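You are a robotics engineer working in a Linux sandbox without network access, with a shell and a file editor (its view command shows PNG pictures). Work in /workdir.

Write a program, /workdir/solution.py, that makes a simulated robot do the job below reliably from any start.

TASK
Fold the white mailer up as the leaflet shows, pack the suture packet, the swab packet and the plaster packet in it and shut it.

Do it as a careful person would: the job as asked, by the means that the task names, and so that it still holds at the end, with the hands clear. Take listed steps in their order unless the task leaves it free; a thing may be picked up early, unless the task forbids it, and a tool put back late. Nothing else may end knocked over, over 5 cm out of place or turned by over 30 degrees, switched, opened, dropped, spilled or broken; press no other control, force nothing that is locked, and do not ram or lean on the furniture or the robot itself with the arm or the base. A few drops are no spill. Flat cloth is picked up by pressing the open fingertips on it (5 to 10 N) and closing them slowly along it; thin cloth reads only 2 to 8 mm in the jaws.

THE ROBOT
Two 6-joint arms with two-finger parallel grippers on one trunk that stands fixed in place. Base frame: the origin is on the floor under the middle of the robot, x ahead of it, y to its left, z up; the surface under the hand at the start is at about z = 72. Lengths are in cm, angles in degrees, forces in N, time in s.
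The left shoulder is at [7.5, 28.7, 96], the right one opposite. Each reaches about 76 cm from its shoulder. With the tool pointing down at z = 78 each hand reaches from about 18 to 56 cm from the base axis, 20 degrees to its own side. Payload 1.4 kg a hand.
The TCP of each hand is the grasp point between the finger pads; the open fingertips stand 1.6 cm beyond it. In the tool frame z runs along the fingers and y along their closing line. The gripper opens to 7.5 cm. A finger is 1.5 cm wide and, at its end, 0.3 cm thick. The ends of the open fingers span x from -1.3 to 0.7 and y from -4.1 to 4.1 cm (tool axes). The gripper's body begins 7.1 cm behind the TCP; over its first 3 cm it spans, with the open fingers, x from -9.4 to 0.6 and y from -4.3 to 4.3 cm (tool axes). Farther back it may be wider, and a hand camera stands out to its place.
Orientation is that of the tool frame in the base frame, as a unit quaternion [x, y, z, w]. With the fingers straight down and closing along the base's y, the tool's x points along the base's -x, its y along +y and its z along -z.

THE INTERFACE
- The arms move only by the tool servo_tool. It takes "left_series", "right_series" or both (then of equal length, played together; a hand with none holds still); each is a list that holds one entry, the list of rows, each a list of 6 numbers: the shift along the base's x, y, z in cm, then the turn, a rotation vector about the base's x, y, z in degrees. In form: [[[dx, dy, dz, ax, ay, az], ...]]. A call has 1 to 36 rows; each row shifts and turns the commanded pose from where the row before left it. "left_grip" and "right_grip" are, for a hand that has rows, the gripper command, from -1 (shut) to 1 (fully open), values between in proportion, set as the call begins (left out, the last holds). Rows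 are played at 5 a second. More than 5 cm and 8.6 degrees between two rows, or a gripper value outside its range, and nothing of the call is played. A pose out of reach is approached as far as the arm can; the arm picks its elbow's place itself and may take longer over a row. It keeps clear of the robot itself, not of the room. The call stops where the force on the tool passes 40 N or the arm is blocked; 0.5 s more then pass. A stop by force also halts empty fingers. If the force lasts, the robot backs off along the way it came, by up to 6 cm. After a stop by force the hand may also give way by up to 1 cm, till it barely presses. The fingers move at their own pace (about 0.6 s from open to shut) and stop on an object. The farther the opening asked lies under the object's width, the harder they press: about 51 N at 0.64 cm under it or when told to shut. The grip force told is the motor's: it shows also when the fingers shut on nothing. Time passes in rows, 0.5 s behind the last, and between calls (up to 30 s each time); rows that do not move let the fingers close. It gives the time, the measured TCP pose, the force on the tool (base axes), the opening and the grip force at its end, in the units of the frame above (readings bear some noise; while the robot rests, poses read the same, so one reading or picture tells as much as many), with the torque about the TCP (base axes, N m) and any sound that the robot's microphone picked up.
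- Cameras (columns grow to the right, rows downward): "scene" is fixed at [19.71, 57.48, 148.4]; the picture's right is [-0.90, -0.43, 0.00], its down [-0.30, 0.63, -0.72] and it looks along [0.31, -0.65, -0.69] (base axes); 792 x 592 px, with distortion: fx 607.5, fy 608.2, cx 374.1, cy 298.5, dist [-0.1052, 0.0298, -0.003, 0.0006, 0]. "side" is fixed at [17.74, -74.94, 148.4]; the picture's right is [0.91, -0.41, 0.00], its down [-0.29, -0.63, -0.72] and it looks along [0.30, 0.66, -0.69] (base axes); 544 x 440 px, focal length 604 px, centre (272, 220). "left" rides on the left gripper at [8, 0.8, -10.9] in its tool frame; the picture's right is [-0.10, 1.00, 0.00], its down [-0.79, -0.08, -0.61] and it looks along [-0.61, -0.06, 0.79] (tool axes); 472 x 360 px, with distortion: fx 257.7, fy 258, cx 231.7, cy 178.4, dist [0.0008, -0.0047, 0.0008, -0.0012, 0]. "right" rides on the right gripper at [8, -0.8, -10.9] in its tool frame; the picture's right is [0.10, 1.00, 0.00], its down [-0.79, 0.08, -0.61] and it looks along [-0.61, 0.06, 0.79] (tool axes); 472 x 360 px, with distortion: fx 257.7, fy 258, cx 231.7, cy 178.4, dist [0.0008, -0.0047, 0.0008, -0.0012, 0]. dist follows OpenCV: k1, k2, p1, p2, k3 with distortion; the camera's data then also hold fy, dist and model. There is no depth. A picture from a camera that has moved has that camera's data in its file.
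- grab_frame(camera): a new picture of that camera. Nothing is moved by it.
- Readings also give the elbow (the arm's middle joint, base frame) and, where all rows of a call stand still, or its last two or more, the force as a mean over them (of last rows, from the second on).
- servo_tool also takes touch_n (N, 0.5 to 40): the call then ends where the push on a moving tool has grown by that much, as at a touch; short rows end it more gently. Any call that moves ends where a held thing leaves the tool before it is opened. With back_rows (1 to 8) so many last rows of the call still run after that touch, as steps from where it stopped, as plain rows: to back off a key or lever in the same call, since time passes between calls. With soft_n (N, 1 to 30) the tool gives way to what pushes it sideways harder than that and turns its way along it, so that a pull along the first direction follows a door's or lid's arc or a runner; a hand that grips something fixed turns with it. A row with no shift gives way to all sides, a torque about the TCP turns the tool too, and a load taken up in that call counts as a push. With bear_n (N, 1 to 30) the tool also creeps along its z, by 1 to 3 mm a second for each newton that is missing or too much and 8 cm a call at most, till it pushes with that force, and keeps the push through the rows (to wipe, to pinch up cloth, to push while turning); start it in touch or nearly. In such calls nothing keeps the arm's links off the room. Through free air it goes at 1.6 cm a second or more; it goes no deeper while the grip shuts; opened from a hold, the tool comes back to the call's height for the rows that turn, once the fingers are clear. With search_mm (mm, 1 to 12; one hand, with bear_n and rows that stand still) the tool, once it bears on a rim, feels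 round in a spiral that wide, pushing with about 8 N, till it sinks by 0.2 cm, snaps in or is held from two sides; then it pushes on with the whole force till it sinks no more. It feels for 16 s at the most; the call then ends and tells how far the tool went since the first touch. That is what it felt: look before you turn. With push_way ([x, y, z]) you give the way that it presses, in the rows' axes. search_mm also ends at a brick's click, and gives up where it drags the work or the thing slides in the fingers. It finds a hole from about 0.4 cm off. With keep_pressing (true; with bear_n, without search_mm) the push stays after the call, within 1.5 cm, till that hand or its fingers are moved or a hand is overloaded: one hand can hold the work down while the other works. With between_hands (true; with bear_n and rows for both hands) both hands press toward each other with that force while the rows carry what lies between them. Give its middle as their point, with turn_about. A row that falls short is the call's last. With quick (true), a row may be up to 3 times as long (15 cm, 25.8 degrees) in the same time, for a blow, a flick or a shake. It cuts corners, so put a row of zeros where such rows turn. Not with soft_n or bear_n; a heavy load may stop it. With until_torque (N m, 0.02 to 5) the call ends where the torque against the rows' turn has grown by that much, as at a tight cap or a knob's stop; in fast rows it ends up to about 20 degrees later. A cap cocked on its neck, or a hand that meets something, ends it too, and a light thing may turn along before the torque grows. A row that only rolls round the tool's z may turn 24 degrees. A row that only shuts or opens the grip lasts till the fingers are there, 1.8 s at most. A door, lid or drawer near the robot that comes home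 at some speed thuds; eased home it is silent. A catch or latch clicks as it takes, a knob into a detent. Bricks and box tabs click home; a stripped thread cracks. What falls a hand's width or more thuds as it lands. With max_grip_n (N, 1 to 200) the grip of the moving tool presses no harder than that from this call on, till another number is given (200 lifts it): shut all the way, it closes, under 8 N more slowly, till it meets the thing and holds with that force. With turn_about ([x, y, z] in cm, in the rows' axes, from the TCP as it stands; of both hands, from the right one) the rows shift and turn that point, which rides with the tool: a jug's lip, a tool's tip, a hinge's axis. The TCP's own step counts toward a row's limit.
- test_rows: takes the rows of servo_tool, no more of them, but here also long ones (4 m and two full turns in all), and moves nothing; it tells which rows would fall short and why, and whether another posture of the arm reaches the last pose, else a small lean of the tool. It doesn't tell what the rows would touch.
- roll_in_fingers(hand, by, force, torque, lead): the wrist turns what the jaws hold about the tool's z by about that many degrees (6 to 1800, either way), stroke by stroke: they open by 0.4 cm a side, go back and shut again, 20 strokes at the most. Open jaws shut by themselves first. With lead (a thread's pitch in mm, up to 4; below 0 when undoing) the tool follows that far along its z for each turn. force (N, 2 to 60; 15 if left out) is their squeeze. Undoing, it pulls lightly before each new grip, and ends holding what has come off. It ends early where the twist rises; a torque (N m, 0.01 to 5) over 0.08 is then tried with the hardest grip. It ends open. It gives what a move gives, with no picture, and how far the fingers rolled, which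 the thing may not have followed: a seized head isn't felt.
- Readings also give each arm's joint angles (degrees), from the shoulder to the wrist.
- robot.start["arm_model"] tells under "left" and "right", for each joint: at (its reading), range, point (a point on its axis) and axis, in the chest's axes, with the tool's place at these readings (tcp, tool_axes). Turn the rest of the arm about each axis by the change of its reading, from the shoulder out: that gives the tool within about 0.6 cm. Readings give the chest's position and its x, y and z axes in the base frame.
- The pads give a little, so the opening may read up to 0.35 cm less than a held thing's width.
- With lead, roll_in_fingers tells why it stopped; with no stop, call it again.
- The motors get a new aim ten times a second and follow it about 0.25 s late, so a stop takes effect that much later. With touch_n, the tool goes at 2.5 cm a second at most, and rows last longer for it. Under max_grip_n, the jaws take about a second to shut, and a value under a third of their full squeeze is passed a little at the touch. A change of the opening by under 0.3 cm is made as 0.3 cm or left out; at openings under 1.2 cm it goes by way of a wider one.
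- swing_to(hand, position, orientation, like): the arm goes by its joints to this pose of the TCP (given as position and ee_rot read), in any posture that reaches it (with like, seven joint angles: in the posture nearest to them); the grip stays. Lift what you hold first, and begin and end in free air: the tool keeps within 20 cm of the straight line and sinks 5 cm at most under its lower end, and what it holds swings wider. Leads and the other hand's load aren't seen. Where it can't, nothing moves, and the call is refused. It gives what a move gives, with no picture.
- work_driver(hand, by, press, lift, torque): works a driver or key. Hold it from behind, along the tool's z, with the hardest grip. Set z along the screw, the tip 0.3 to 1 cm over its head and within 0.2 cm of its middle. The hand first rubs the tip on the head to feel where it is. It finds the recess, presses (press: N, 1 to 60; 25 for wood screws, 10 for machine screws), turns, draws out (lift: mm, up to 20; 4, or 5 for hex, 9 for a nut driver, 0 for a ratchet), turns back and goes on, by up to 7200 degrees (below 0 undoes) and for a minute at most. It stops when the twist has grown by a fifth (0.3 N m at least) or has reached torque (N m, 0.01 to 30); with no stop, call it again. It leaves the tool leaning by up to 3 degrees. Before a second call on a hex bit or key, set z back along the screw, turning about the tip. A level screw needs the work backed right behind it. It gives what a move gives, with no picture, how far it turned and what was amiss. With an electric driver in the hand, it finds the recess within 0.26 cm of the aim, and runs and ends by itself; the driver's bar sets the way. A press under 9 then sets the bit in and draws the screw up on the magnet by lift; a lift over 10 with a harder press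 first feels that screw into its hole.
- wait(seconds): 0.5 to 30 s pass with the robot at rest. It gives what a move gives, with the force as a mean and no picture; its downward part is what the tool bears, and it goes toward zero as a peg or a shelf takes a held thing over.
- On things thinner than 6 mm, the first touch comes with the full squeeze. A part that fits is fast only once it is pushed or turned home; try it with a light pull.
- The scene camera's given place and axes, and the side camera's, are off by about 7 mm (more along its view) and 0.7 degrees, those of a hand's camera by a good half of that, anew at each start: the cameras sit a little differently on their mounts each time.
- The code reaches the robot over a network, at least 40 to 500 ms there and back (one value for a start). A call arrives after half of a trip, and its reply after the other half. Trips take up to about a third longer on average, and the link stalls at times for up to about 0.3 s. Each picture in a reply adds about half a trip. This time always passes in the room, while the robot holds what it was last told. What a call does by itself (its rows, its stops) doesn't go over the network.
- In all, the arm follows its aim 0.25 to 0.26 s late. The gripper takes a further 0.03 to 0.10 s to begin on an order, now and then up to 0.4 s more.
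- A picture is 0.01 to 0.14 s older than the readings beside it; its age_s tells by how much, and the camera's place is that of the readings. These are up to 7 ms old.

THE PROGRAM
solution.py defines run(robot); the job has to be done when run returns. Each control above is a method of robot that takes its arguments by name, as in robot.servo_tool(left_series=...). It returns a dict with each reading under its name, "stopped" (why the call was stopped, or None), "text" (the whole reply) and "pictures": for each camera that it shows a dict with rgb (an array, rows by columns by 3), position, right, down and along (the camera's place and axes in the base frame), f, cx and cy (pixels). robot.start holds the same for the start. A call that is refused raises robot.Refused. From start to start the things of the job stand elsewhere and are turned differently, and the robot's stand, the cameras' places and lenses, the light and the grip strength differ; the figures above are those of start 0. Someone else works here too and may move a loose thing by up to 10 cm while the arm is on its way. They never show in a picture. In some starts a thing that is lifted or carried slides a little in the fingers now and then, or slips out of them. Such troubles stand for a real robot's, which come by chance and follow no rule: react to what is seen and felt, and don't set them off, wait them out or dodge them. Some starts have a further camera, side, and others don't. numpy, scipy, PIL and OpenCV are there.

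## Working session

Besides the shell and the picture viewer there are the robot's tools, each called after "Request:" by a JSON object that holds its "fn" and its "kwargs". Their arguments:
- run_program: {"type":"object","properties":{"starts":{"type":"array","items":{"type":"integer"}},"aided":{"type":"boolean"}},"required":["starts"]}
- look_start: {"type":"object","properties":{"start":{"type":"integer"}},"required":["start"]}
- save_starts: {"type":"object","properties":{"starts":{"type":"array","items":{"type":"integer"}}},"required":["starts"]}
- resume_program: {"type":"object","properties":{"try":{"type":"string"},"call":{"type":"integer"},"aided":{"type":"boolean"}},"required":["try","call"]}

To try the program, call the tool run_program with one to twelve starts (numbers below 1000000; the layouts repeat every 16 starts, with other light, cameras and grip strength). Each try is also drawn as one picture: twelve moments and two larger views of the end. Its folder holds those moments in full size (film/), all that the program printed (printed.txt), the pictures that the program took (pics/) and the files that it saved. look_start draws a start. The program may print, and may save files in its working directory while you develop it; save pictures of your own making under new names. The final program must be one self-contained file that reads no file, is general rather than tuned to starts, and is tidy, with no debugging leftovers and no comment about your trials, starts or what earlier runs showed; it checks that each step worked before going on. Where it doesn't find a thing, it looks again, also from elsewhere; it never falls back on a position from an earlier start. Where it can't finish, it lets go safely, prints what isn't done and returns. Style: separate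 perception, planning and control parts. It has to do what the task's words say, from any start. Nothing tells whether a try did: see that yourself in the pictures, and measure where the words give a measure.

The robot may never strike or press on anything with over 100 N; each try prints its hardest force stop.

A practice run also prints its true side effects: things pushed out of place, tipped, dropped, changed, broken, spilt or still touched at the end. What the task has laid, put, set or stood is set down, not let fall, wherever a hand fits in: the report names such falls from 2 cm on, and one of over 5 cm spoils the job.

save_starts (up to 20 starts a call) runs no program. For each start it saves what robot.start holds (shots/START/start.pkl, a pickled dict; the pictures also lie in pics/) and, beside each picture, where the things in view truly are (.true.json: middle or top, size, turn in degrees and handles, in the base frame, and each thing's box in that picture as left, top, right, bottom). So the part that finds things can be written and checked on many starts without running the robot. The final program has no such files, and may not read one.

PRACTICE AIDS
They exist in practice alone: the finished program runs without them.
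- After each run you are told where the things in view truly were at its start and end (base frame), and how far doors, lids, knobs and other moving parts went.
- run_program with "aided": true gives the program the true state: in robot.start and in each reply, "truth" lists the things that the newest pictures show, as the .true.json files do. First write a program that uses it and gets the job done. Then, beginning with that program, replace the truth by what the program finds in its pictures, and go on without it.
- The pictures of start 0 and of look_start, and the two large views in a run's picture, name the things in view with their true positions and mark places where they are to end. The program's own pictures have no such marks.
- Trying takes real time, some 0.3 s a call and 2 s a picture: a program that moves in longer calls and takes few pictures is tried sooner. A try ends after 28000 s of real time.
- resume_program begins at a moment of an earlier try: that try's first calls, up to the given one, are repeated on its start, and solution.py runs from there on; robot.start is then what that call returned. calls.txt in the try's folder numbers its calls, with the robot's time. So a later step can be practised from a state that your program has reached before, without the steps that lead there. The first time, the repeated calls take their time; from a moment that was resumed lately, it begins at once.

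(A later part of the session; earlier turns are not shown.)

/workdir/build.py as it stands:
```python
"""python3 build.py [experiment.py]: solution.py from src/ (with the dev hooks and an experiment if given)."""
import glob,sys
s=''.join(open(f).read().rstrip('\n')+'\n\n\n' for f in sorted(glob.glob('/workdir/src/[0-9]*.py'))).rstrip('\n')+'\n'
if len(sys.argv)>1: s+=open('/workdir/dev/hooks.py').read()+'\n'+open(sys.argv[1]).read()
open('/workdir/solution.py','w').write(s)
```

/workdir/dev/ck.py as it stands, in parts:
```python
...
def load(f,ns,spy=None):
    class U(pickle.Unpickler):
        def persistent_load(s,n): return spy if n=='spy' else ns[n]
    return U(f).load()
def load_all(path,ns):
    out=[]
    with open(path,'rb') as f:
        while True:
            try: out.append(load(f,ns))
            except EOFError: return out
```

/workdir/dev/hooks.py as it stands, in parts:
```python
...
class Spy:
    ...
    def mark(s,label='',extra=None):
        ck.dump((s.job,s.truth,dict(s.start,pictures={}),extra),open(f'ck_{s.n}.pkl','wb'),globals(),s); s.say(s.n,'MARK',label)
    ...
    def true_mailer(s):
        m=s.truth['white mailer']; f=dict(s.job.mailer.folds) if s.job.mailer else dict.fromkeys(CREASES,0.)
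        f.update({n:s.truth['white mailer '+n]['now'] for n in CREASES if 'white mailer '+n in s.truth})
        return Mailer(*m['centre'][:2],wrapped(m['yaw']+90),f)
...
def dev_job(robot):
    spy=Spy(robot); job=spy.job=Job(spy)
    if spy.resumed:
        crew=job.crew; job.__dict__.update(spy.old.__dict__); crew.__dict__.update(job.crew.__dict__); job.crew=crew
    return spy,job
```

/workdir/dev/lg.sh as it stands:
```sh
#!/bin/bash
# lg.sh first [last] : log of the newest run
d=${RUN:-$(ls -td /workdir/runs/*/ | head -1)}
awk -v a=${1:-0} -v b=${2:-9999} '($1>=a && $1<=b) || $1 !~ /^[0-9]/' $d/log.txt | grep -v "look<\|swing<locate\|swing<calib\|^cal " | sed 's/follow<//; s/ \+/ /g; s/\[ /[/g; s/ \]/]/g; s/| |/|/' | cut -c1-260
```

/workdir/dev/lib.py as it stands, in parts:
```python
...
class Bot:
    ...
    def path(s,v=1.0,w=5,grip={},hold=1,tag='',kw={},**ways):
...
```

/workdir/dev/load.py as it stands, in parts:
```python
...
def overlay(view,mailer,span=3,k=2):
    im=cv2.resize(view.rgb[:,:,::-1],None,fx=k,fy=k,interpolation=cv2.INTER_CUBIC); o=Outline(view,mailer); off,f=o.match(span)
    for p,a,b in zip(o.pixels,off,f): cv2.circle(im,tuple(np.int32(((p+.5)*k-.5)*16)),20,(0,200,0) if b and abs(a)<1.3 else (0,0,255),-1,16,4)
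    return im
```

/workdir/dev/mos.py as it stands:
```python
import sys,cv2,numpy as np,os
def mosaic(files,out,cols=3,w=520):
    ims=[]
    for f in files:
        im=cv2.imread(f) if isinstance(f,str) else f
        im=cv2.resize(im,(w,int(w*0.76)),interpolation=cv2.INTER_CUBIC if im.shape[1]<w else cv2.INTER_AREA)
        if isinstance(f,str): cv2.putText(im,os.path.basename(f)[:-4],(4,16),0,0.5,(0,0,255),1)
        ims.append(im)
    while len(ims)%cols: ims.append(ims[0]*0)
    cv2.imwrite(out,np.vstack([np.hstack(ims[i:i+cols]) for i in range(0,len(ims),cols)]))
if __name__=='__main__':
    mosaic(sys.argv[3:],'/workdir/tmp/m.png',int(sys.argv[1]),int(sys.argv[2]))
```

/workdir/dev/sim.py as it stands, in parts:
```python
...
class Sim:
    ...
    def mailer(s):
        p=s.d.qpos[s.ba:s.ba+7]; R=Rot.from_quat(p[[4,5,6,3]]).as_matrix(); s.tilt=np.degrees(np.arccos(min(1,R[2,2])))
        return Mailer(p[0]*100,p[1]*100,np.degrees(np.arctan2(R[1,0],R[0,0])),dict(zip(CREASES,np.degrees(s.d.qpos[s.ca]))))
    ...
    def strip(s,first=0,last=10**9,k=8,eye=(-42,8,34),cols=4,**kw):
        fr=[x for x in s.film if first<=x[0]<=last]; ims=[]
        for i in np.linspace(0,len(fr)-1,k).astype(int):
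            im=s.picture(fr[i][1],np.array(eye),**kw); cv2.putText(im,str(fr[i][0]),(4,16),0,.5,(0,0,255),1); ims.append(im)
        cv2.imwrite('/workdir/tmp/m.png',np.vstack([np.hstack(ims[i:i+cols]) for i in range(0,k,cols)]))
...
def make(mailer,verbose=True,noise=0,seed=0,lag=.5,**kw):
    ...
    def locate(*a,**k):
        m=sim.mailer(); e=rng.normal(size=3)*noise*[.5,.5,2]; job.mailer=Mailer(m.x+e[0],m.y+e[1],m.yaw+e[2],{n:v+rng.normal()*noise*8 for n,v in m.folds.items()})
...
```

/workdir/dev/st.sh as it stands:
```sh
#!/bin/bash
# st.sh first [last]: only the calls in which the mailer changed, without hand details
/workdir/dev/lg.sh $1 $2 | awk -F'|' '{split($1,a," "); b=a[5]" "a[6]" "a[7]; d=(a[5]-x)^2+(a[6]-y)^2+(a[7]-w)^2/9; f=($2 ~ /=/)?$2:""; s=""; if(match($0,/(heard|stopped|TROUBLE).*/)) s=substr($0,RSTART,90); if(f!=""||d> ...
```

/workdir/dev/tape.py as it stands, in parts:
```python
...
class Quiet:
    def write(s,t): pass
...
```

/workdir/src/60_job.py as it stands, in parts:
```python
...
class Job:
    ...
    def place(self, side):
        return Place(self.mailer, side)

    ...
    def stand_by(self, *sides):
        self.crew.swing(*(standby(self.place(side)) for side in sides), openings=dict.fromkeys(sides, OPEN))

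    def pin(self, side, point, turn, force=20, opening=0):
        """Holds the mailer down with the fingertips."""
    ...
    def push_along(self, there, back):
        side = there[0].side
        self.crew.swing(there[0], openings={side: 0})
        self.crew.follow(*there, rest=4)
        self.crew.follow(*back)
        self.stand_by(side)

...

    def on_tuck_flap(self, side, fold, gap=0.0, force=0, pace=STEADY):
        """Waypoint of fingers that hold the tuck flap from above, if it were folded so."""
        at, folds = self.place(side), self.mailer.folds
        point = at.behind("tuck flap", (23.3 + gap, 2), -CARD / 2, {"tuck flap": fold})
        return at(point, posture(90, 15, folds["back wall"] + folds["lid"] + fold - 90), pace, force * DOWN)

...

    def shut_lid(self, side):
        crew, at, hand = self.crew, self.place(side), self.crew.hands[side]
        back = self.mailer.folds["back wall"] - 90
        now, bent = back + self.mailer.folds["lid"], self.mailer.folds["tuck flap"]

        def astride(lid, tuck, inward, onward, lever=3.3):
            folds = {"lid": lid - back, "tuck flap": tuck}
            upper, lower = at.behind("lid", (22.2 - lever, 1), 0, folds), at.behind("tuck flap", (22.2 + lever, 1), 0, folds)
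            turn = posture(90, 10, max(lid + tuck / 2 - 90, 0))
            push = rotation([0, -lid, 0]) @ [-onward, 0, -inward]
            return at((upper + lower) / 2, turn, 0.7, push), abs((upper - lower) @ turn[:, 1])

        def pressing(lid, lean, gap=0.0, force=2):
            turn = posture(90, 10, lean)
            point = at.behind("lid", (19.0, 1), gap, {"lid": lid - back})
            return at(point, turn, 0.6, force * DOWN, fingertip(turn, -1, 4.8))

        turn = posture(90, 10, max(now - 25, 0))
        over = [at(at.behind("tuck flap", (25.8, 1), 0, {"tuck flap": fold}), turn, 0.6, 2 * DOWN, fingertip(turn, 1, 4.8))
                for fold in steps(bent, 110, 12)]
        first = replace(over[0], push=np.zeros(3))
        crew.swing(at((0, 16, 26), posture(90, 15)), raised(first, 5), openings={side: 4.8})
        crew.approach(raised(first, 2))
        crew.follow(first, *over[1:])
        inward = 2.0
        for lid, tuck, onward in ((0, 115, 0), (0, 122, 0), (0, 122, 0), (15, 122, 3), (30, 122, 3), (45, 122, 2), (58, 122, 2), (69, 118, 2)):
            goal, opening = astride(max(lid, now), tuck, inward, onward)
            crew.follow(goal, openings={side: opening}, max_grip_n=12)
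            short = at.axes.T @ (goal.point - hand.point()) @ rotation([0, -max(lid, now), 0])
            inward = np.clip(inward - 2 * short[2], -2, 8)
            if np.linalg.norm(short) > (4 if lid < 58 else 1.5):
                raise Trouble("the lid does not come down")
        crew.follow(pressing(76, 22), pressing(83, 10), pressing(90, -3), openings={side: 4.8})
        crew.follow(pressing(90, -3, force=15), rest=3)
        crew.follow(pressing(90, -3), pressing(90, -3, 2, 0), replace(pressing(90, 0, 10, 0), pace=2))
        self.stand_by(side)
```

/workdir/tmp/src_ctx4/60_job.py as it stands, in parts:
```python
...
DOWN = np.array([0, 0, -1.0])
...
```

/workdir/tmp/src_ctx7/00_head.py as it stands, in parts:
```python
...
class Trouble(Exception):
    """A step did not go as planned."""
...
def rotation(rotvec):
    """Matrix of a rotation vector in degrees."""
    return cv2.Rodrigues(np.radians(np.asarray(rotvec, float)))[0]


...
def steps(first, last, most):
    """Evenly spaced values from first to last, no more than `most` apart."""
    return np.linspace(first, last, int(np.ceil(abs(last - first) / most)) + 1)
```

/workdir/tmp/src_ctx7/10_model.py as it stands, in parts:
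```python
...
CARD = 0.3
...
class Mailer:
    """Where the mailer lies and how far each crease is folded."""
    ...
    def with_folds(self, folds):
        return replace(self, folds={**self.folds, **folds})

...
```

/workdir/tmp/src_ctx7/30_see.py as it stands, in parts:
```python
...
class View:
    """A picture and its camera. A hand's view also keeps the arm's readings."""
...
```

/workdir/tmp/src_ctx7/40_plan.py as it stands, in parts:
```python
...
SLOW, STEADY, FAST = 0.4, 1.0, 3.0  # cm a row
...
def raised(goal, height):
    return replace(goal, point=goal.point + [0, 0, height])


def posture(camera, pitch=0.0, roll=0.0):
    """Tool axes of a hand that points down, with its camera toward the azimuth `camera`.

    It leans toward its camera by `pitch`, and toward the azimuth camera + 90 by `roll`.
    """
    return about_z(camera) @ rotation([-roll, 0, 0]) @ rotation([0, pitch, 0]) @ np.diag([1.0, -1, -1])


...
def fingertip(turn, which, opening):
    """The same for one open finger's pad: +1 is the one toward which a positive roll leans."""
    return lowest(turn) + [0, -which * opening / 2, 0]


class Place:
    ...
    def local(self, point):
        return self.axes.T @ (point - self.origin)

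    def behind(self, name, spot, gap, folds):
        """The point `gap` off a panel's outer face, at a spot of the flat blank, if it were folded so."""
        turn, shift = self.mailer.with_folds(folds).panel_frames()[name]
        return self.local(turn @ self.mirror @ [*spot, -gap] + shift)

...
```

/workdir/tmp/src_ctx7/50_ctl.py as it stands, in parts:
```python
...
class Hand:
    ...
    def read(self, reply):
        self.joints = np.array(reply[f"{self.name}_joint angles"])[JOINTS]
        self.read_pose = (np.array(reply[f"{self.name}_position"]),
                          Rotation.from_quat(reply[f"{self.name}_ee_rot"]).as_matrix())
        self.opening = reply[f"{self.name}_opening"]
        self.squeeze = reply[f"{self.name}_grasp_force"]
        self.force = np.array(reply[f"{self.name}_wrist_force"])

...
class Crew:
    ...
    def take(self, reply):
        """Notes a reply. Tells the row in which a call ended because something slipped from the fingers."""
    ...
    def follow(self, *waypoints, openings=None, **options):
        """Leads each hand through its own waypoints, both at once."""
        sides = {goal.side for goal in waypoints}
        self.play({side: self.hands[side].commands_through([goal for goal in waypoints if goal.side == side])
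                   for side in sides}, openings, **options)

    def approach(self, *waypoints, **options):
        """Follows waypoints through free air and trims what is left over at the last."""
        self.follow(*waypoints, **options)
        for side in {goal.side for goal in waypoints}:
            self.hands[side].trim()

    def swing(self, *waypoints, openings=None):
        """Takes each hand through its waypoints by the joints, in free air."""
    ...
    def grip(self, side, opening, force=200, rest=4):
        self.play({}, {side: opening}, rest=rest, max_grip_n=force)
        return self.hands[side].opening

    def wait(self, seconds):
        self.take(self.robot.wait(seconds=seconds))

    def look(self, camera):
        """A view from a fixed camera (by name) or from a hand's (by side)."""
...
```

```bash
cd /workdir && python3 - <<'E'
s=open('src/60_job.py').read()
i=s.index('    def on_tuck_flap'); j=s.index('    def shut_lid')
s=s[:i]+'''    def on_tuck_flap(self, side, fold, gap=0.0, force=0, pace=STEADY, lid=None):
        """Waypoint of fingers that hold the tuck flap from above, if it and the lid were folded so."""
        at, folds = self.place(side), self.mailer.folds
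        lid = folds["lid"] if lid is None else lid
        point = at.behind("tuck flap", (23.3 + gap, 2), -CARD / 2, {"tuck flap": fold, "lid": lid})
        return at(point, posture(90, 15, folds["back wall"] + lid + fold - 90), pace, force * DOWN)

    def hold_lid(self, side):
        crew, now = self.crew, self.mailer.folds["tuck flap"]
        above = self.on_tuck_flap(side, now, 6.5)
        crew.swing(self.place(side)((0, 16, 26), posture(90, 15)), above, openings={side: 5})
        crew.approach(above)
        crew.follow(self.on_tuck_flap(side, now))
        crew.grip(side, 0, 40)
        crew.follow(self.on_tuck_flap(side, now, force=8))
        return crew.hands[side].opening > 0.1

    def let_go_of_lid(self, side, fold, lid=None):
        crew = self.crew
        crew.follow(self.on_tuck_flap(side, fold, lid=lid))
        crew.grip(side, 4, rest=2)
        crew.follow(self.on_tuck_flap(side, fold, 7, pace=2, lid=lid))
        crew.swing(self.place(side)((0, 16, 26), posture(90, 15)))
        self.stand_by(side)

    def bend_tuck_flap(self, side):
        now = self.mailer.folds["tuck flap"]
        self.crew.follow(*(self.on_tuck_flap(side, fold, force=np.interp(fold, (30, 60), (8, 3))) for fold in steps(now, 92, 10)),
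                         *(self.on_tuck_flap(side, fold, force=2) for fold in (80, 70, 60)))
        way = [self.on_tuck_flap(side, fold, force=force, lid=lid)
               for lid, fold, force in ((0, 45, 12), (10, 40, 12), (20, 35, 11), (30, 30, 8), (40, 30, 5), (50, 30, 3), (40, 40, 2))]
        self.crew.follow(*(replace(goal, push=goal.push + self.place(side).axes @ [-3 * (0 < index < 4), 0, 0]) for index, goal in enumerate(way)))
        self.let_go_of_lid(side, 45, 28)

'''+s[j:]
s=s.replace("((0, 115, 0), (0, 122, 0), (0, 122, 0), (15, 122, 3), (30, 122, 3), (45, 122, 2), (58, 122, 2), (69, 118, 2))","((0, 115, 0), (0, 122, 0), (38, 122, 1), (48, 122, 1.5), (58, 122, 1.5), (69, 118, 1.5))")
open('src/60_job.py','w').write(s)
E
cat > tmp/s4.py <<'E'
import sys; sys.path.insert(0,'/workdir/dev')
from sim import *
def one(seed,mu,scale,verbose=False,pin=False):
    sim,job=make(Mailer(41,0,0,folds(front=88,back=88,fe=90,be=90,inn=90,top=90,out=90,wing=92)),verbose=False,noise=.15,seed=seed,mu=mu)
    sim.check=verbose; sim.My*=scale; sim.m.body_mass[sim.m.body('floor').id]+=.03
    job.stand_by(1,-1)
    if pin: job.pin(-1,np.array([-1,9.0,6.7]),posture(180,28,-28),12)
    job.locate(); job.hold_lid(1); n=sim.n; take=job.crew.take; L=[]
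    def lg(r):
        m=sim.mailer(); t=f"{m.x:.0f}{'T%d'%sim.tilt if sim.tilt>3 else ''}:{m.folds['lid']:.0f}/{m.folds['tuck flap']:.0f}"
        if not L or L[-1]!=t: L.append(t)
        if verbose and sim.guard: L.append(str(sim.guard))
        return take(r)
    job.crew.take=lg
    try: job.bend_tuck_flap(1); job.locate(); L.append('|'); job.shut_lid(1)
    except Trouble as e: L.append(str(e))
    print(seed,mu,scale,*L)
    if verbose: sim.strip(n+3,n+23,k=8,eye=(-8,48,14),at=(0,0,10))
if __name__=='__main__':
  for pin in(0,1):
    for seed,mu,scale in((0,1,1),(1,1,2),(2,.6,1),(3,.6,2),(4,1.2,.6),(5,.8,1.4)): one(seed,mu,scale,pin=pin)
E
python3 tmp/s4.py
```

```text
0 1 1 41:1/87 41:1/59 41:40/37 41:28/43 41:28/44 41:29/44 43:28/44 43:29/45 | 43:29/45 46:47/59 47:47/59 47:48/59 47:56/55 47T3:63/54 47T4:70/54 47:76/52 46:87/43 46:88/29 46:51/45
1 1 2 40:1/90 40:0/61 37:11/70 37:2/70 37:2/55 37T16:2/51 38:1/46 38:1/47 | 38:1/48 38:3/88 38:3/96 38:3/97 38:3/118 the lid does not come down
2 0.6 1 41:1/88 41:1/59 42:40/37 41:29/42 41:29/44 41:30/44 42:31/44 42:31/45 | 42:31/45 42:31/46 44:51/60 45:50/59 45:51/58 45:56/57 45:63/55 45:69/54 45:77/53 45:87/44 45:88/29 45:51/45
3 0.6 2 41:1/85 41:0/57 38:12/69 38:4/69 38:3/54 37T17:2/49 38:1/44 38:1/45 | 38:1/46 38:4/75 38:6/84 38:7/90 38:13/138 38:23/138 38:34/138 the lid does not come down
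4 1.2 0.6 41:2/86 41:1/60 41:47/33 41:34/41 41:39/43 41:40/43 41:40/44 41:41/44 | 41:41/44 41:41/45 44:60/58 45:58/55 45:60/54 45:60/52 45:65/49 45:72/50 45:78/49 44:87/38 44:88/19 44:55/44 44:54/44
5 0.8 1.4 41:1/90 41:0/59 41:34/43 41:22/48 41:18/48 41:16/45 41:16/46 | 41:17/47 41T5:37/73 41T15:49/77 42T18:51/77 46:60/55 46:63/54 46T5:69/54 46T5:75/53 46:87/48 46:87/35 46:50/46 46:49/47
0 1 1 41:1/87 41:1/59 41:40/37 41:29/43 41:29/44 43:29/44 43:30/44 | 43:30/45 46:47/59 47:48/59 47:56/55 47T3:63/54 47T4:70/53 47:76/52 46:87/43 46:88/29 46:51/44 46:51/45
1 1 2 41:1/87 41:0/59 41:37/41 41:26/46 41:21/46 41:19/44 41:19/45 | 41:20/46 41:30/79 41:29/85 41:29/87 41:46/94 41:61/90 42:73/87 43:81/75 43:86/52 43:87/42 43:49/49 43:48/50
2 0.6 1 41:1/88 41:1/59 41:39/40 41:26/45 41:25/45 41:25/46 41:23/44 41:23/45 | 41:24/46 41:41/77 41:40/86 41:39/90 41:60/101 42:70/94 42:77/93 42:86/90 42:91/88 42:92/88
3 0.6 2 41:1/85 41:0/57 41:39/39 41:27/44 41:23/45 41:22/45 41:21/44 41:21/45 | 41:21/45 41:21/46 41:38/57 41:40/63 41:40/64 42:69/60 42:76/58 42:82/57 43:87/56 43:87/47 43:87/39 43:49/45 43:48/45
4 1.2 0.6 41:1/87 41:1/60 41:50/32 41:35/40 41:35/43 41:36/43 41:36/44 | 41:36/44 41:36/45 41:54/89 41:48/100 41:52/114 41:53/112 41:63/112 41:71/111 41:81/102 41:97/83 41:97/82 41:92/88 41:91/88
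5 0.8 1.4 41:1/90 41:1/59 41:34/43 41:22/48 41:18/48 41:17/45 41:17/46 | 41:17/46 41T7:17/48 42:29/68 42:37/74 42:36/77 42:57/83 42:60/92 42:61/111 42:62/115 the lid does not come down
```

```bash
cd /workdir && cp tmp/src_ctx7/60_job.py tmp/60_job_ctx7.py && cat > dev/vw.py <<'E'
"""logged views: vs=views('045_start3') -> list of (call, camera, View, true mailer, job mailer, packets)"""
from load import *
import load,ck
def revive(w):
    rgb=cv2.imdecode(w.rgb,1); v=View(dict(rgb=rgb,f=1,cx=0,cy=0,position=w.position,right=w.axes[0],down=w.axes[1],along=w.axes[2]))
    for k,x in w.__dict__.items():
        if x is not None and k!='rgb': setattr(v,k,x)
    return v
def views(run):
    return [(n,c,revive(w),*r) for n,c,w,*r in ck.load_all(f'/workdir/runs/{run}/views.pkl',load.__dict__)]
E
cat > tmp/v1.py <<'E'
import sys; sys.path.insert(0,'/workdir/dev')
from vw import *
vs=views('045_start3'); print([(n,c) for n,c,*_ in vs]); ims=[]
for n,c,v,t,*_ in vs[-3:-1]:
    for f in({},{'lid':24,'tuck flap':91}):
        ims.append(overlay(v,t.with_folds(f),k=3)[300:900,200:800] if c==1 else overlay(v,t.with_folds(f),k=3)[300:900,550:1150])
cv2.imwrite('tmp/m.png',np.vstack([np.hstack(ims[:2]),np.hstack(ims[2:])]))
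E
python3 tmp/v1.py; cat runs/045_start3/printed.txt | tail -5;  RUN=runs/045_start3 dev/st.sh 346 380
```

```text
[(359, 1), (366, 1), (367, -1), (380, -1), (389, 1), (390, -1), (406, 1), (407, -1), (409, 'scene')]
347 swing [41.8 -0.5 0] front=89 back=89 Lfe=90 Lbe=90 Lout=90 Ltop=82 Lin=97 Rfe=90 Rbe=90 Rout=90 Rtop=81 Rin=98; 353 push_along tuck=2 Lwing=74; 354 lid=6 tuck=6 Lwing=172; 355 Lwing=94; 359 [ ]; 360 let_go_of_lid [41.7 -0.6 2] tuck=-0; 361 grip lid=1; 367 [ ]; 368 swing [41.7 -0.6 2]; 374 push_along Rwing=76; 375 lid=5 tuck=4 Rwing=172; 376 lid=2 Rwing=94; 380 [ ]; 
```

View /workdir/tmp/m.png

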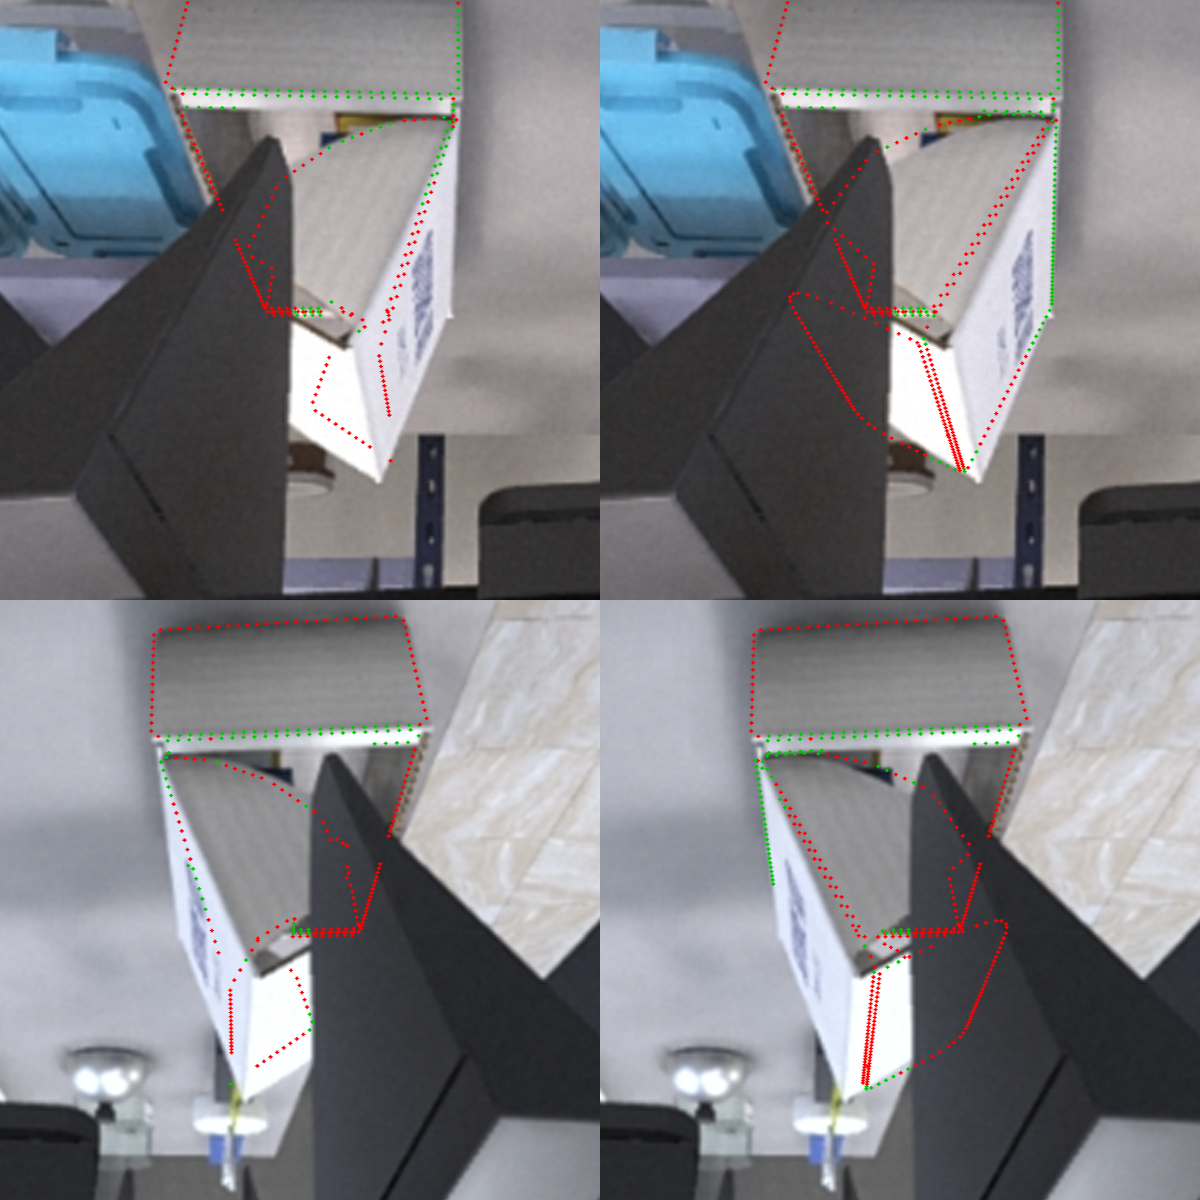

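```bash
cd /workdir && cp tmp/60_job_ctx7.py src/60_job.py && python3 - <<'E'
s=open('src/60_job.py').read()
i=s.index('    def shut_lid')
s=s[:i]+'''    def shut_lid(self, side):
        crew, at, hand = self.crew, self.place(side), self.crew.hands[side]
        back = self.mailer.folds["back wall"] - 90
        now, bent = back + self.mailer.folds["lid"], self.mailer.folds["tuck flap"]

        def astride(lid, tuck, lever, inward=0, onward=0):
            folds = {"lid": lid - back, "tuck flap": tuck}
            upper, lower = at.behind("lid", (22.2 - lever, 1), 0, folds), at.behind("tuck flap", (22.2 + lever, 1), 0, folds)
            turn = posture(90, 10, max(lid + tuck / 2 - 90, now))
            push = rotation([0, -lid, 0]) @ [-onward, 0, -inward]
            return at((upper + lower) / 2, turn, 0.7, push), abs((upper - lower) @ turn[:, 1])

        def pressing(lid, lean, gap=0.0, force=2):
            turn = posture(90, 10, lean)
            point = at.behind("lid", (19.0, 1), gap, {"lid": lid - back})
            return at(point, turn, 0.6, force * DOWN, fingertip(turn, -1, 4.8))

        turn = posture(90, 10, now)
        over = [at(at.behind("tuck flap", (25.8, 1), 0, {"tuck flap": fold}), turn, 0.6, 2 * DOWN, fingertip(turn, 1, 4.8))
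                for fold in steps(bent, 130, 12)]
        first = replace(over[0], push=np.zeros(3))
        crew.swing(at((0, 16, 26), posture(90, 15)), raised(first, 5), openings={side: 4.8})
        crew.approach(raised(first, 2))
        crew.follow(first, *over[1:])
        crew.follow(astride(now, 150, 3.1, 1)[0], openings={side: 2.6}, max_grip_n=12)
        crew.follow(astride(now, 178, 3.1)[0], openings={side: 0}, max_grip_n=40, rest=3)
        ridge = at.behind("lid", (22.2, 1), 0, {})
        lever = np.linalg.norm((at.local(hand.point()) - ridge)[::2])
        way = [astride(lid, 178, lever, 2, 1)[0] for lid in steps(now, max(now + 5, 50), 8)]
        crew.follow(*way)
        if np.linalg.norm(hand.point() - way[-1].point) > 1.6:
            raise Trouble("the lid does not come down")
        for lid, tuck in ((55, 158), (61, 140), (66, 128), (71, 117)):
            goal, opening = astride(lid, tuck, lever, 0, 1.5)
            crew.follow(goal, openings={side: opening})
        crew.follow(pressing(76, 22), pressing(83, 10), pressing(90, -3), openings={side: 4.8})
        crew.follow(pressing(90, -3, force=15), rest=3)
        crew.follow(pressing(90, -3), pressing(90, -3, 2, 0), replace(pressing(90, 0, 10, 0), pace=2))
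        self.stand_by(side)
'''
open('src/60_job.py','w').write(s)
s=open('tmp/s4.py').read()
s=s.replace("wing=92)","wing=93,tuck=42)").replace("job.locate(); job.hold_lid(1);","job.locate();").replace("job.bend_tuck_flap(1); job.locate(); L.append('|'); ","")
s=s.replace("if not L or","t+=f'p{sum(v for k,v in sim.touch.items() if k[0]==chr(114)):.0f}' if pin and verbose else ''\n        if not L or")
open('tmp/s4.py','w').write(s)
E
python3 tmp/s4.py; python3 -c "
import sys; sys.path.insert(0,'tmp')
from s4 import *
one(0,1,1,True,True)"
```

```text
0 1 1 41:0/42 41:1/122 41:1/132 41:1/180 41:48/180 41:55/154 41:60/139 41:65/127 41:71/117 42:92/101 42:93/102 42:54/103 42:54/102
1 1 2 41:0/42 41:1/98 41:1/110 41:1/178 41:48/178 41:53/135 41:58/122 41:64/114 41:70/106 42:89/100 42:92/100 41:52/102 41:51/100
2 0.6 1 41:0/42 41:1/119 41:1/129 41:1/180 41:48/180 41:55/153 41:61/136 41:66/124 41:71/112 41:91/102 41:93/102 41:54/103 41:54/102
3 0.6 2 the left hand can't reach [45.  1. 97.]
4 1.2 0.6 41:0/42 41:1/134 41:1/142 41:2/180 41:49/180 41:57/158 41:62/142 41:67/131 41:73/121 40:93/102 40:57/102 40:57/101
5 0.8 1.4 the left hand can't reach [45.  1. 97.]
0 1 1 41:0/42 41:1/122 41:1/132 41:1/180 41:48/180 41:55/155 41:60/139 41:65/127 41:71/117 41:92/101 41:93/102 41:54/103 41:54/102
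1 1 2 41:0/42 41:1/104 41:2/115 41:1/179 41:48/179 41:50/146 41:56/134 41:62/125 41:69/117 41:88/100 41:92/100 41:52/102 41:51/101
2 0.6 1 41:0/42 41:1/119 41:1/129 41:1/180 41:48/180 41:54/155 41:60/139 41:65/128 41:70/119 41:90/102 41:93/102 41:54/103 41:54/102
3 0.6 2 the left hand can't reach [45.  1. 97.]
4 1.2 0.6 41:0/42 41:1/133 41:1/143 41:2/180 41:49/180 41:56/159 41:61/144 41:66/133 41:71/124 41:93/102 41:57/102 41:57/101
5 0.8 1.4 the left hand can't reach [45.  1. 97.]
0 1 1 41:0/42p33 41:0/42p19 41:1/122p0 41:1/132p0 41:1/180p0 41:48/180p0 41:55/155p0 41:60/139p0 41:65/127p0 41:71/117p0 41:92/101p0 41:93/102p0 41:54/103p0 41:54/102p0
```

View /workdir/tmp/m.png

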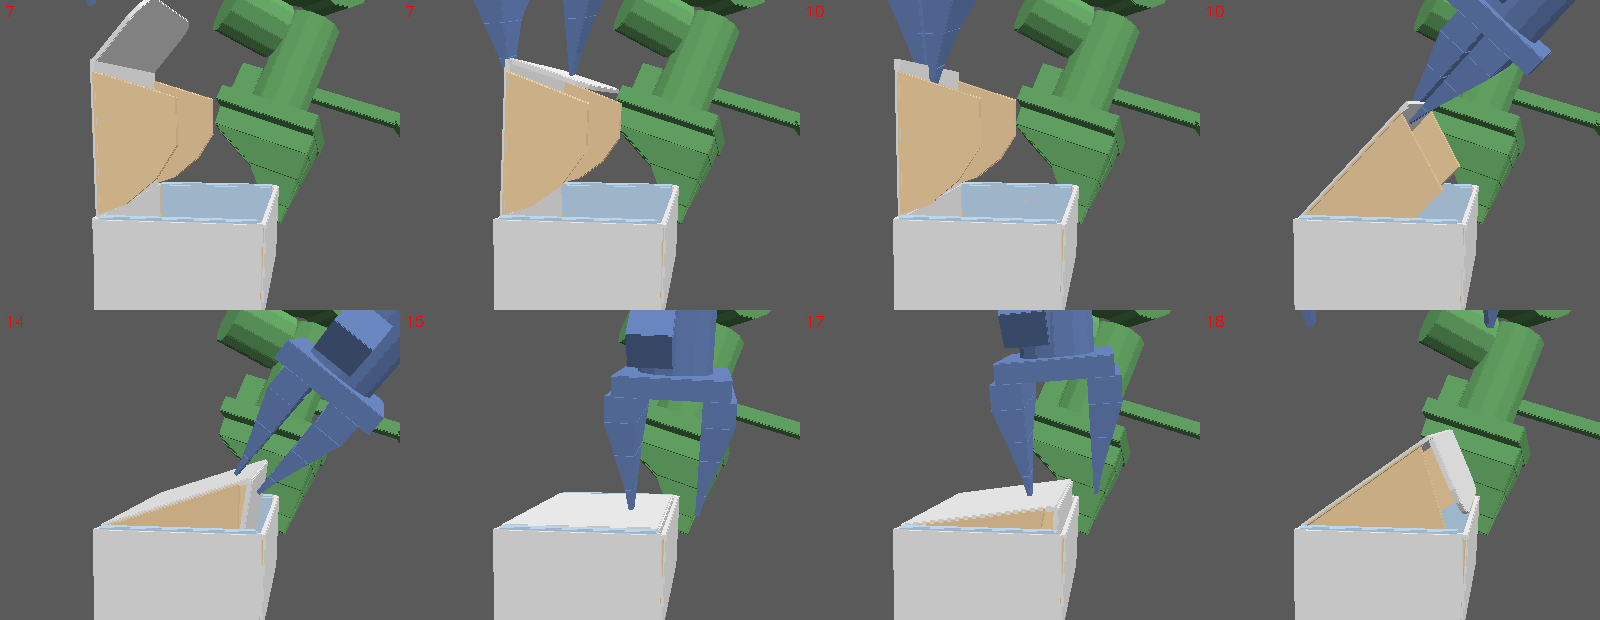

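```bash
cd /workdir && python3 - <<'E'
s=open('src/60_job.py').read()
s=s.replace('''        crew.swing(at((0, 16, 26), posture(90, 15)), raised(first, 5), openings={side: 4.8})
        crew.approach(raised(first, 2))
''','''        crew.swing(replace(first, point=first.point + at.axes @ [0, 12, 2.5]), openings={side: 4.8})
        crew.approach(replace(raised(first, 2), pace=2))
''')
s=s.replace("astride(lid, 178, lever, 2, 1)[0] for lid in steps(now, max(now + 5, 50), 8)","astride(lid, 178, lever, 2, 0.02 * lid)[0] for lid in steps(now, max(now + 5, 60), 8)")
s=s.replace("((55, 158), (61, 140), (66, 128), (71, 117))","((63, 158), (66, 140), (70, 127), (74, 114))").replace("astride(lid, tuck, lever, 0, 1.5)","astride(lid, tuck, lever, 0.7, 1.5)").replace("pressing(76, 22), pressing(83, 10)","pressing(79, 22), pressing(85, 10)")
open('src/60_job.py','w').write(s)
s=open('tmp/s4.py').read()
s=s.replace("for pin in(0,1):","for pin in(0,):")
open('tmp/s4.py','w').write(s)
E
python3 tmp/s4.py; python3 -c "
import sys; sys.path.insert(0,'tmp')
from s4 import *
one(0,1,1,True)"
cat > dev/e6.py <<'E'
def run(robot):
    spy,job=dev_job(robot); crew=job.crew; P=job.place
    def locate(*sides):
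        if sides: job.stand_by(*sides)
        for side in sides: crew.look(side)
        job.mailer=spy.true_mailer(); spy.mark(); return job.mailer.folds
    def push(side,way,*a): job.push_along(*way(P(side),*a)); locate(side)
    try:
        for side in(1,-1):
            job.hold_lid(-side); push(side,wing_way)
            if side>0: job.let_go_of_lid(-side,0); locate(1,-1)
        job.bend_tuck_flap(1); locate(1,-1); job.shut_lid(1); locate(1,-1); crew.wait(5); crew.look(-1)
        g=P(1)((-3,0,6.6),posture(90,10),.6)
        crew.swing(raised(g,9),openings={1:0}); crew.follow(g); crew.look(-1); crew.follow(replace(g,push=28*DOWN),rest=4); crew.look(-1); crew.follow(g,raised(g,9)); locate(1,-1); crew.wait(5); crew.look(-1)
    except Trouble as e: print('TROUBLE',e)
E
python3 build.py dev/e6.py; cat dev/resume.txt
```

```text
0 1 1 41:0/42 41:1/122 41:1/132 41:1/180 41:59/180 41:62/154 41:65/137 42:67/125 42:73/112 42:92/101 42:93/102 42:54/103 42:54/102
1 1 2 41:0/42 41:1/98 41:1/110 41:0/178 41:58/177 41:60/133 41:64/118 41:66/110 41:72/102 42:89/100 42:92/100 42:52/102 42:51/100
2 0.6 1 41:0/42 41:1/119 41:1/129 41:1/180 41:58/180 41:62/153 41:66/135 41:68/123 42:73/110 42:91/101 42:93/102 42:54/103 42:54/102
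3 0.6 2 41:0/42 41:2/84 41:1/94 41:0/74 36:14/72 36:15/72 the lid does not come down
4 1.2 0.6 41:0/42 41:1/134 41:1/143 41:2/180 41:59/180 41:64/158 41:67/141 41:69/130 41:75/117 40:93/102 40:57/102 40:56/101
5 0.8 1.4 41:0/42 41:1/98 41:1/112 41:1/178 42:58/178 42:62/134 42:65/116 42:67/107 42:73/102 42:90/100 42:92/101 42:53/102 42:53/101
0 1 1 41:0/42 41:1/122 41:1/132 41:1/180 41:59/180 41:62/154 41:65/137 42:67/125 42:73/112 42:92/101 42:93/102 42:54/103 42:54/102
044_start3 346
```

Request:
{"fn": "resume_program", "kwargs": {"try": "044_start3", "call": 346, "aided": true}}

```text
start 3: the program ran to its end; ended at 1060 s after 74 calls; force stops 0; side effects: none; picture: runs/046_start3/film.png
truly, at the start (base frame, cm): white mailer middle [35.3, 5.6, 72.1], turned -92.0 degrees; suture packet middle [37.5, 37.2, 72.8], turned 17.0 degrees; white mailer inside top [35.7, 5.6, 72.3], turned -92.0 degrees; swab packet middle [58.9, 28.5, 72.8], turned -123.0 degrees; plaster packet middle [42.7, -40.2, 72.8], turned -45.0 degrees; suture hank middle [33.8, 58.1, 75.7], turned -90.0 degrees; suture hank middle [33.8, 55.1, 75.7], turned -90.0 degrees; suture hank middle [33.8, 61.1, 75.7], turned -90.0 degrees; suture hank middle [33.8, 52.1, 75.7], turned -90.0 degrees; suture hank middle [33.8, 49.1, 75.7], turned -90.0 degrees; suture hank middle [33.8, 46.1, 75.7], turned -90.0 degrees; hank block middle [33.8, 53.5, 73.4], turned -90.0 degrees; white mailer right front ear middle [26.6, -5.5, 72.1], turned to -0.0 degrees (shut 90.0, open 0.0); domed lid middle [48.3, 55.0, 75.5], turned -90.0 degrees; white mailer right outer wall middle [34.9, -6.9, 72.1], turned to -0.0 degrees (shut 90.0, open 0.0); white mailer right wall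 top middle [34.8, -10.4, 72.1], turned to 0.0 degrees (shut 90.0, open 0.0)
truly, at the end (base frame, cm): white mailer middle [42.3, -0.5, 72.1], turned -89.0 degrees; suture packet middle [43.9, -0.6, 74.7], turned -90.0 degrees; swab packet middle [43.8, -0.2, 76.3], turned 90.0 degrees; white mailer right wall top middle [42.5, -9.5, 78.5], turned to 81.3 degrees (shut 90.0, open 0.0); white mailer left wall top middle [42.2, 8.5, 78.5], turned to 82.4 degrees (shut 90.0, open 0.0); white mailer right lid wing middle [42.0, -8.6, 78.4], turned to 93.7 degrees (shut 90.0, open 0.0); white mailer left lid wing middle [41.7, 7.5, 78.4], turned to 93.9 degrees (shut 90.0, open 0.0); white mailer right outer wall middle [42.5, -9.9, 75.3], turned to 89.6 degrees (shut 90.0, open 0.0); white mailer left outer wall middle [42.2, 8.8, 75.3], turned to 89.6 degrees (shut 90.0, open 0.0); white mailer left inner wall middle [42.2, 8.1, 75.4], turned to 96.9 degrees (shut 90.0, open 0.0); white mailer lid middle [42.8, -0.5, 80.5], turned to 65.4 degrees (shut 90.0, open 0.0); white mailer tuck flap middle [37.6, -0.6, 79.8], turned to 105.1 degrees (shut 90.0, open 0.0); white mailer front wall middle [36.9, -0.6, 75.3], turned to 89.4 degrees (shut 90.0, open 0.0); white mailer back wall middle [47.7, -0.4, 75.3], turned to 91.2 degrees (shut 90.0, open 0.0); hank block middle [33.8, 53.5, 73.4], turned -90.0 degrees; domed lid middle [48.3, 55.0, 75.5], turned -90.0 degrees
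truly, parts that move: white mailer right front ear turns from 90 (shut) to 0 (open) degrees: -0 at the start, -0 to 89.5 on the way, 89.5 at the end; white mailer right outer wall turns from 90 (shut) to 0 (open) degrees: -0 at the start, -0 to 89.6 on the way, 89.6 at the end; white mailer right wall top turns from 90 (shut) to 0 (open) degrees: 0 at the start, 0 to 81.3 on the way, 81.3 at the end; white mailer right lid wing turns from 90 (shut) to 0 (open) degrees: 0 at the start, 0 to 172 on the way, 93.7 at the end; white mailer left lid wing turns from 90 (shut) to 0 (open) degrees: 0.4 at the start, 0.4 to 172 on the way, 93.9 at the end; white mailer left wall top turns from 90 (shut) to 0 (open) degrees: 82.4 at the start, 82.4 to 82.4 on the way, 82.4 at the end; white mailer left outer wall turns from 90 (shut) to 0 (open) degrees: 89.6 at the start, 89.6 to 89.6 on the way, 89.6 at the end; white mailer left front ear turns from 90 (shut) to 0 (open) degrees: 89.5 at the start, 89.5 to 89.5 on the way, 89.5 at the end
```

```bash
cd /workdir && RUN=runs/046_start3 dev/lg.sh 390 425; ls runs/046_start3/pics
```

```text
390 MARK 
391 t989 swing<shut_lid box 42.3 -0.4 1 | l [5. 12.6 22.4] F[6 -4 3] op4.8
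392 t991 approach box 42.3 -0.4 1 | l [2.9 1. 21.9] F[1 0 0] op4.8
393 t996 shut_lid box 42.3 -0.4 1 | lid=6 tuck=111 | l [1.5 1.3 15.6] F[7 -5 -4] op4.8
394 t999 shut_lid box 42.4 -0.4 1 | lid=1 tuck=143 | l [3.9 1. 13.9] F[-3 4 -2] op2.6 g2
395 t1000 shut_lid box 42.7 -0.5 0 | tuck=172 | l [4.5 1. 13.9] F[5 -2 0] op0.6 g51
396 t1006 shut_lid box 42.8 -0.5 1 | lid=59 | l [-1.6 1.1 9.9] F[0 -1 -4] op0.6 g51
397 t1008 shut_lid box 42.8 -0.5 1 | lid=56 tuck=159 | l [-1.7 1. 9.9] F[1 1 0] op1.4 g4
398 t1010 shut_lid box 42.8 -0.5 1 | lid=59 tuck=144 | l [-2.2 1.1 9.3] F[0 -1 0] op2.2 g3
399 t1012 shut_lid box 42.8 -0.5 1 | tuck=132 | l [-2.6 1. 8.8] F[1 -2 -3] op3.0 g3
400 t1013 shut_lid box 42.8 -0.5 1 | lid=68 tuck=120 | l [-3.1 1. 7.9] F[2 -3 -3] op3.6
401 t1018 shut_lid box 42.8 -0.5 1 | lid=88 tuck=102 | l [-1.7 1.4 6.7] F[3 -3 -3] op4.8
402 t1020 shut_lid box 42.6 -0.5 1 | lid=92 | l [-1.7 1.5 6.2] F[2 -1 -15] op4.8
403 t1023 shut_lid box 42.3 -0.5 1 | lid=61 tuck=106 | l [-1.9 1.3 16.2] F[-1 0 2] op4.8
404 t1026 swing<stand_by box 42.3 -0.5 1 | l [-2.9 21.2 17.8] F[-4 1 -1] op7.5
405 t1028 swing<stand_by box 42.3 -0.5 1 | l [-3. 21.1 17.7] F[-3 0 0] op7.5 | r [-3.2 20.9 17.9] F[5 -1 1] op7.5
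407 MARK 
408 t1034 wait<<module> box 42.3 -0.5 1 | 
410 t1037 swing<<module> box 42.3 -0.5 1 | l [-3.2 -0.1 15.8] F[4 -4 2] op0.0
411 t1041 <module> box 42.4 -0.5 1 | lid=87 tuck=102 | l [-3.3 0. 7.] F[0 1 -2] op0.0
413 t1044 <module> box 42.4 -0.5 1 | lid=92 | l [-3.7 0.4 5.6] F[1 0 -28] op0.0
415 t1050 <module> box 42.3 -0.5 1 | lid=65 tuck=105 | l [-3. 0.4 15.2] F[0 0 1] op0.0
416 t1053 swing<stand_by box 42.3 -0.5 1 | l [-3. 21.1 17.8] F[-3 2 -1] op7.5 | r [-2.9 21.1 18.] F[2 1 1] op7.5
418 MARK 
419 t1059 wait<<module> box 42.3 -0.5 1 | 
402_scene.json
402_scene.png
415_left.json
415_left.png
423_left.json
423_left.png
424_right.json
424_right.png
438_right.json
438_right.png
447_left.json
447_left.png
448_right.json
448_right.png
465_left.json
465_left.png
466_right.json
466_right.png
468_right.json
468_right.png
471_right.json
471_right.png
473_right.json
473_right.png
476_left.json
476_left.png
477_right.json
477_right.png
479_right.json
479_right.png
```

```bash
cd /workdir && python3 dev/mos.py 3 500 $(ls runs/046_start3/pics/*.png | tail -9)
```

```text
(no output)
```

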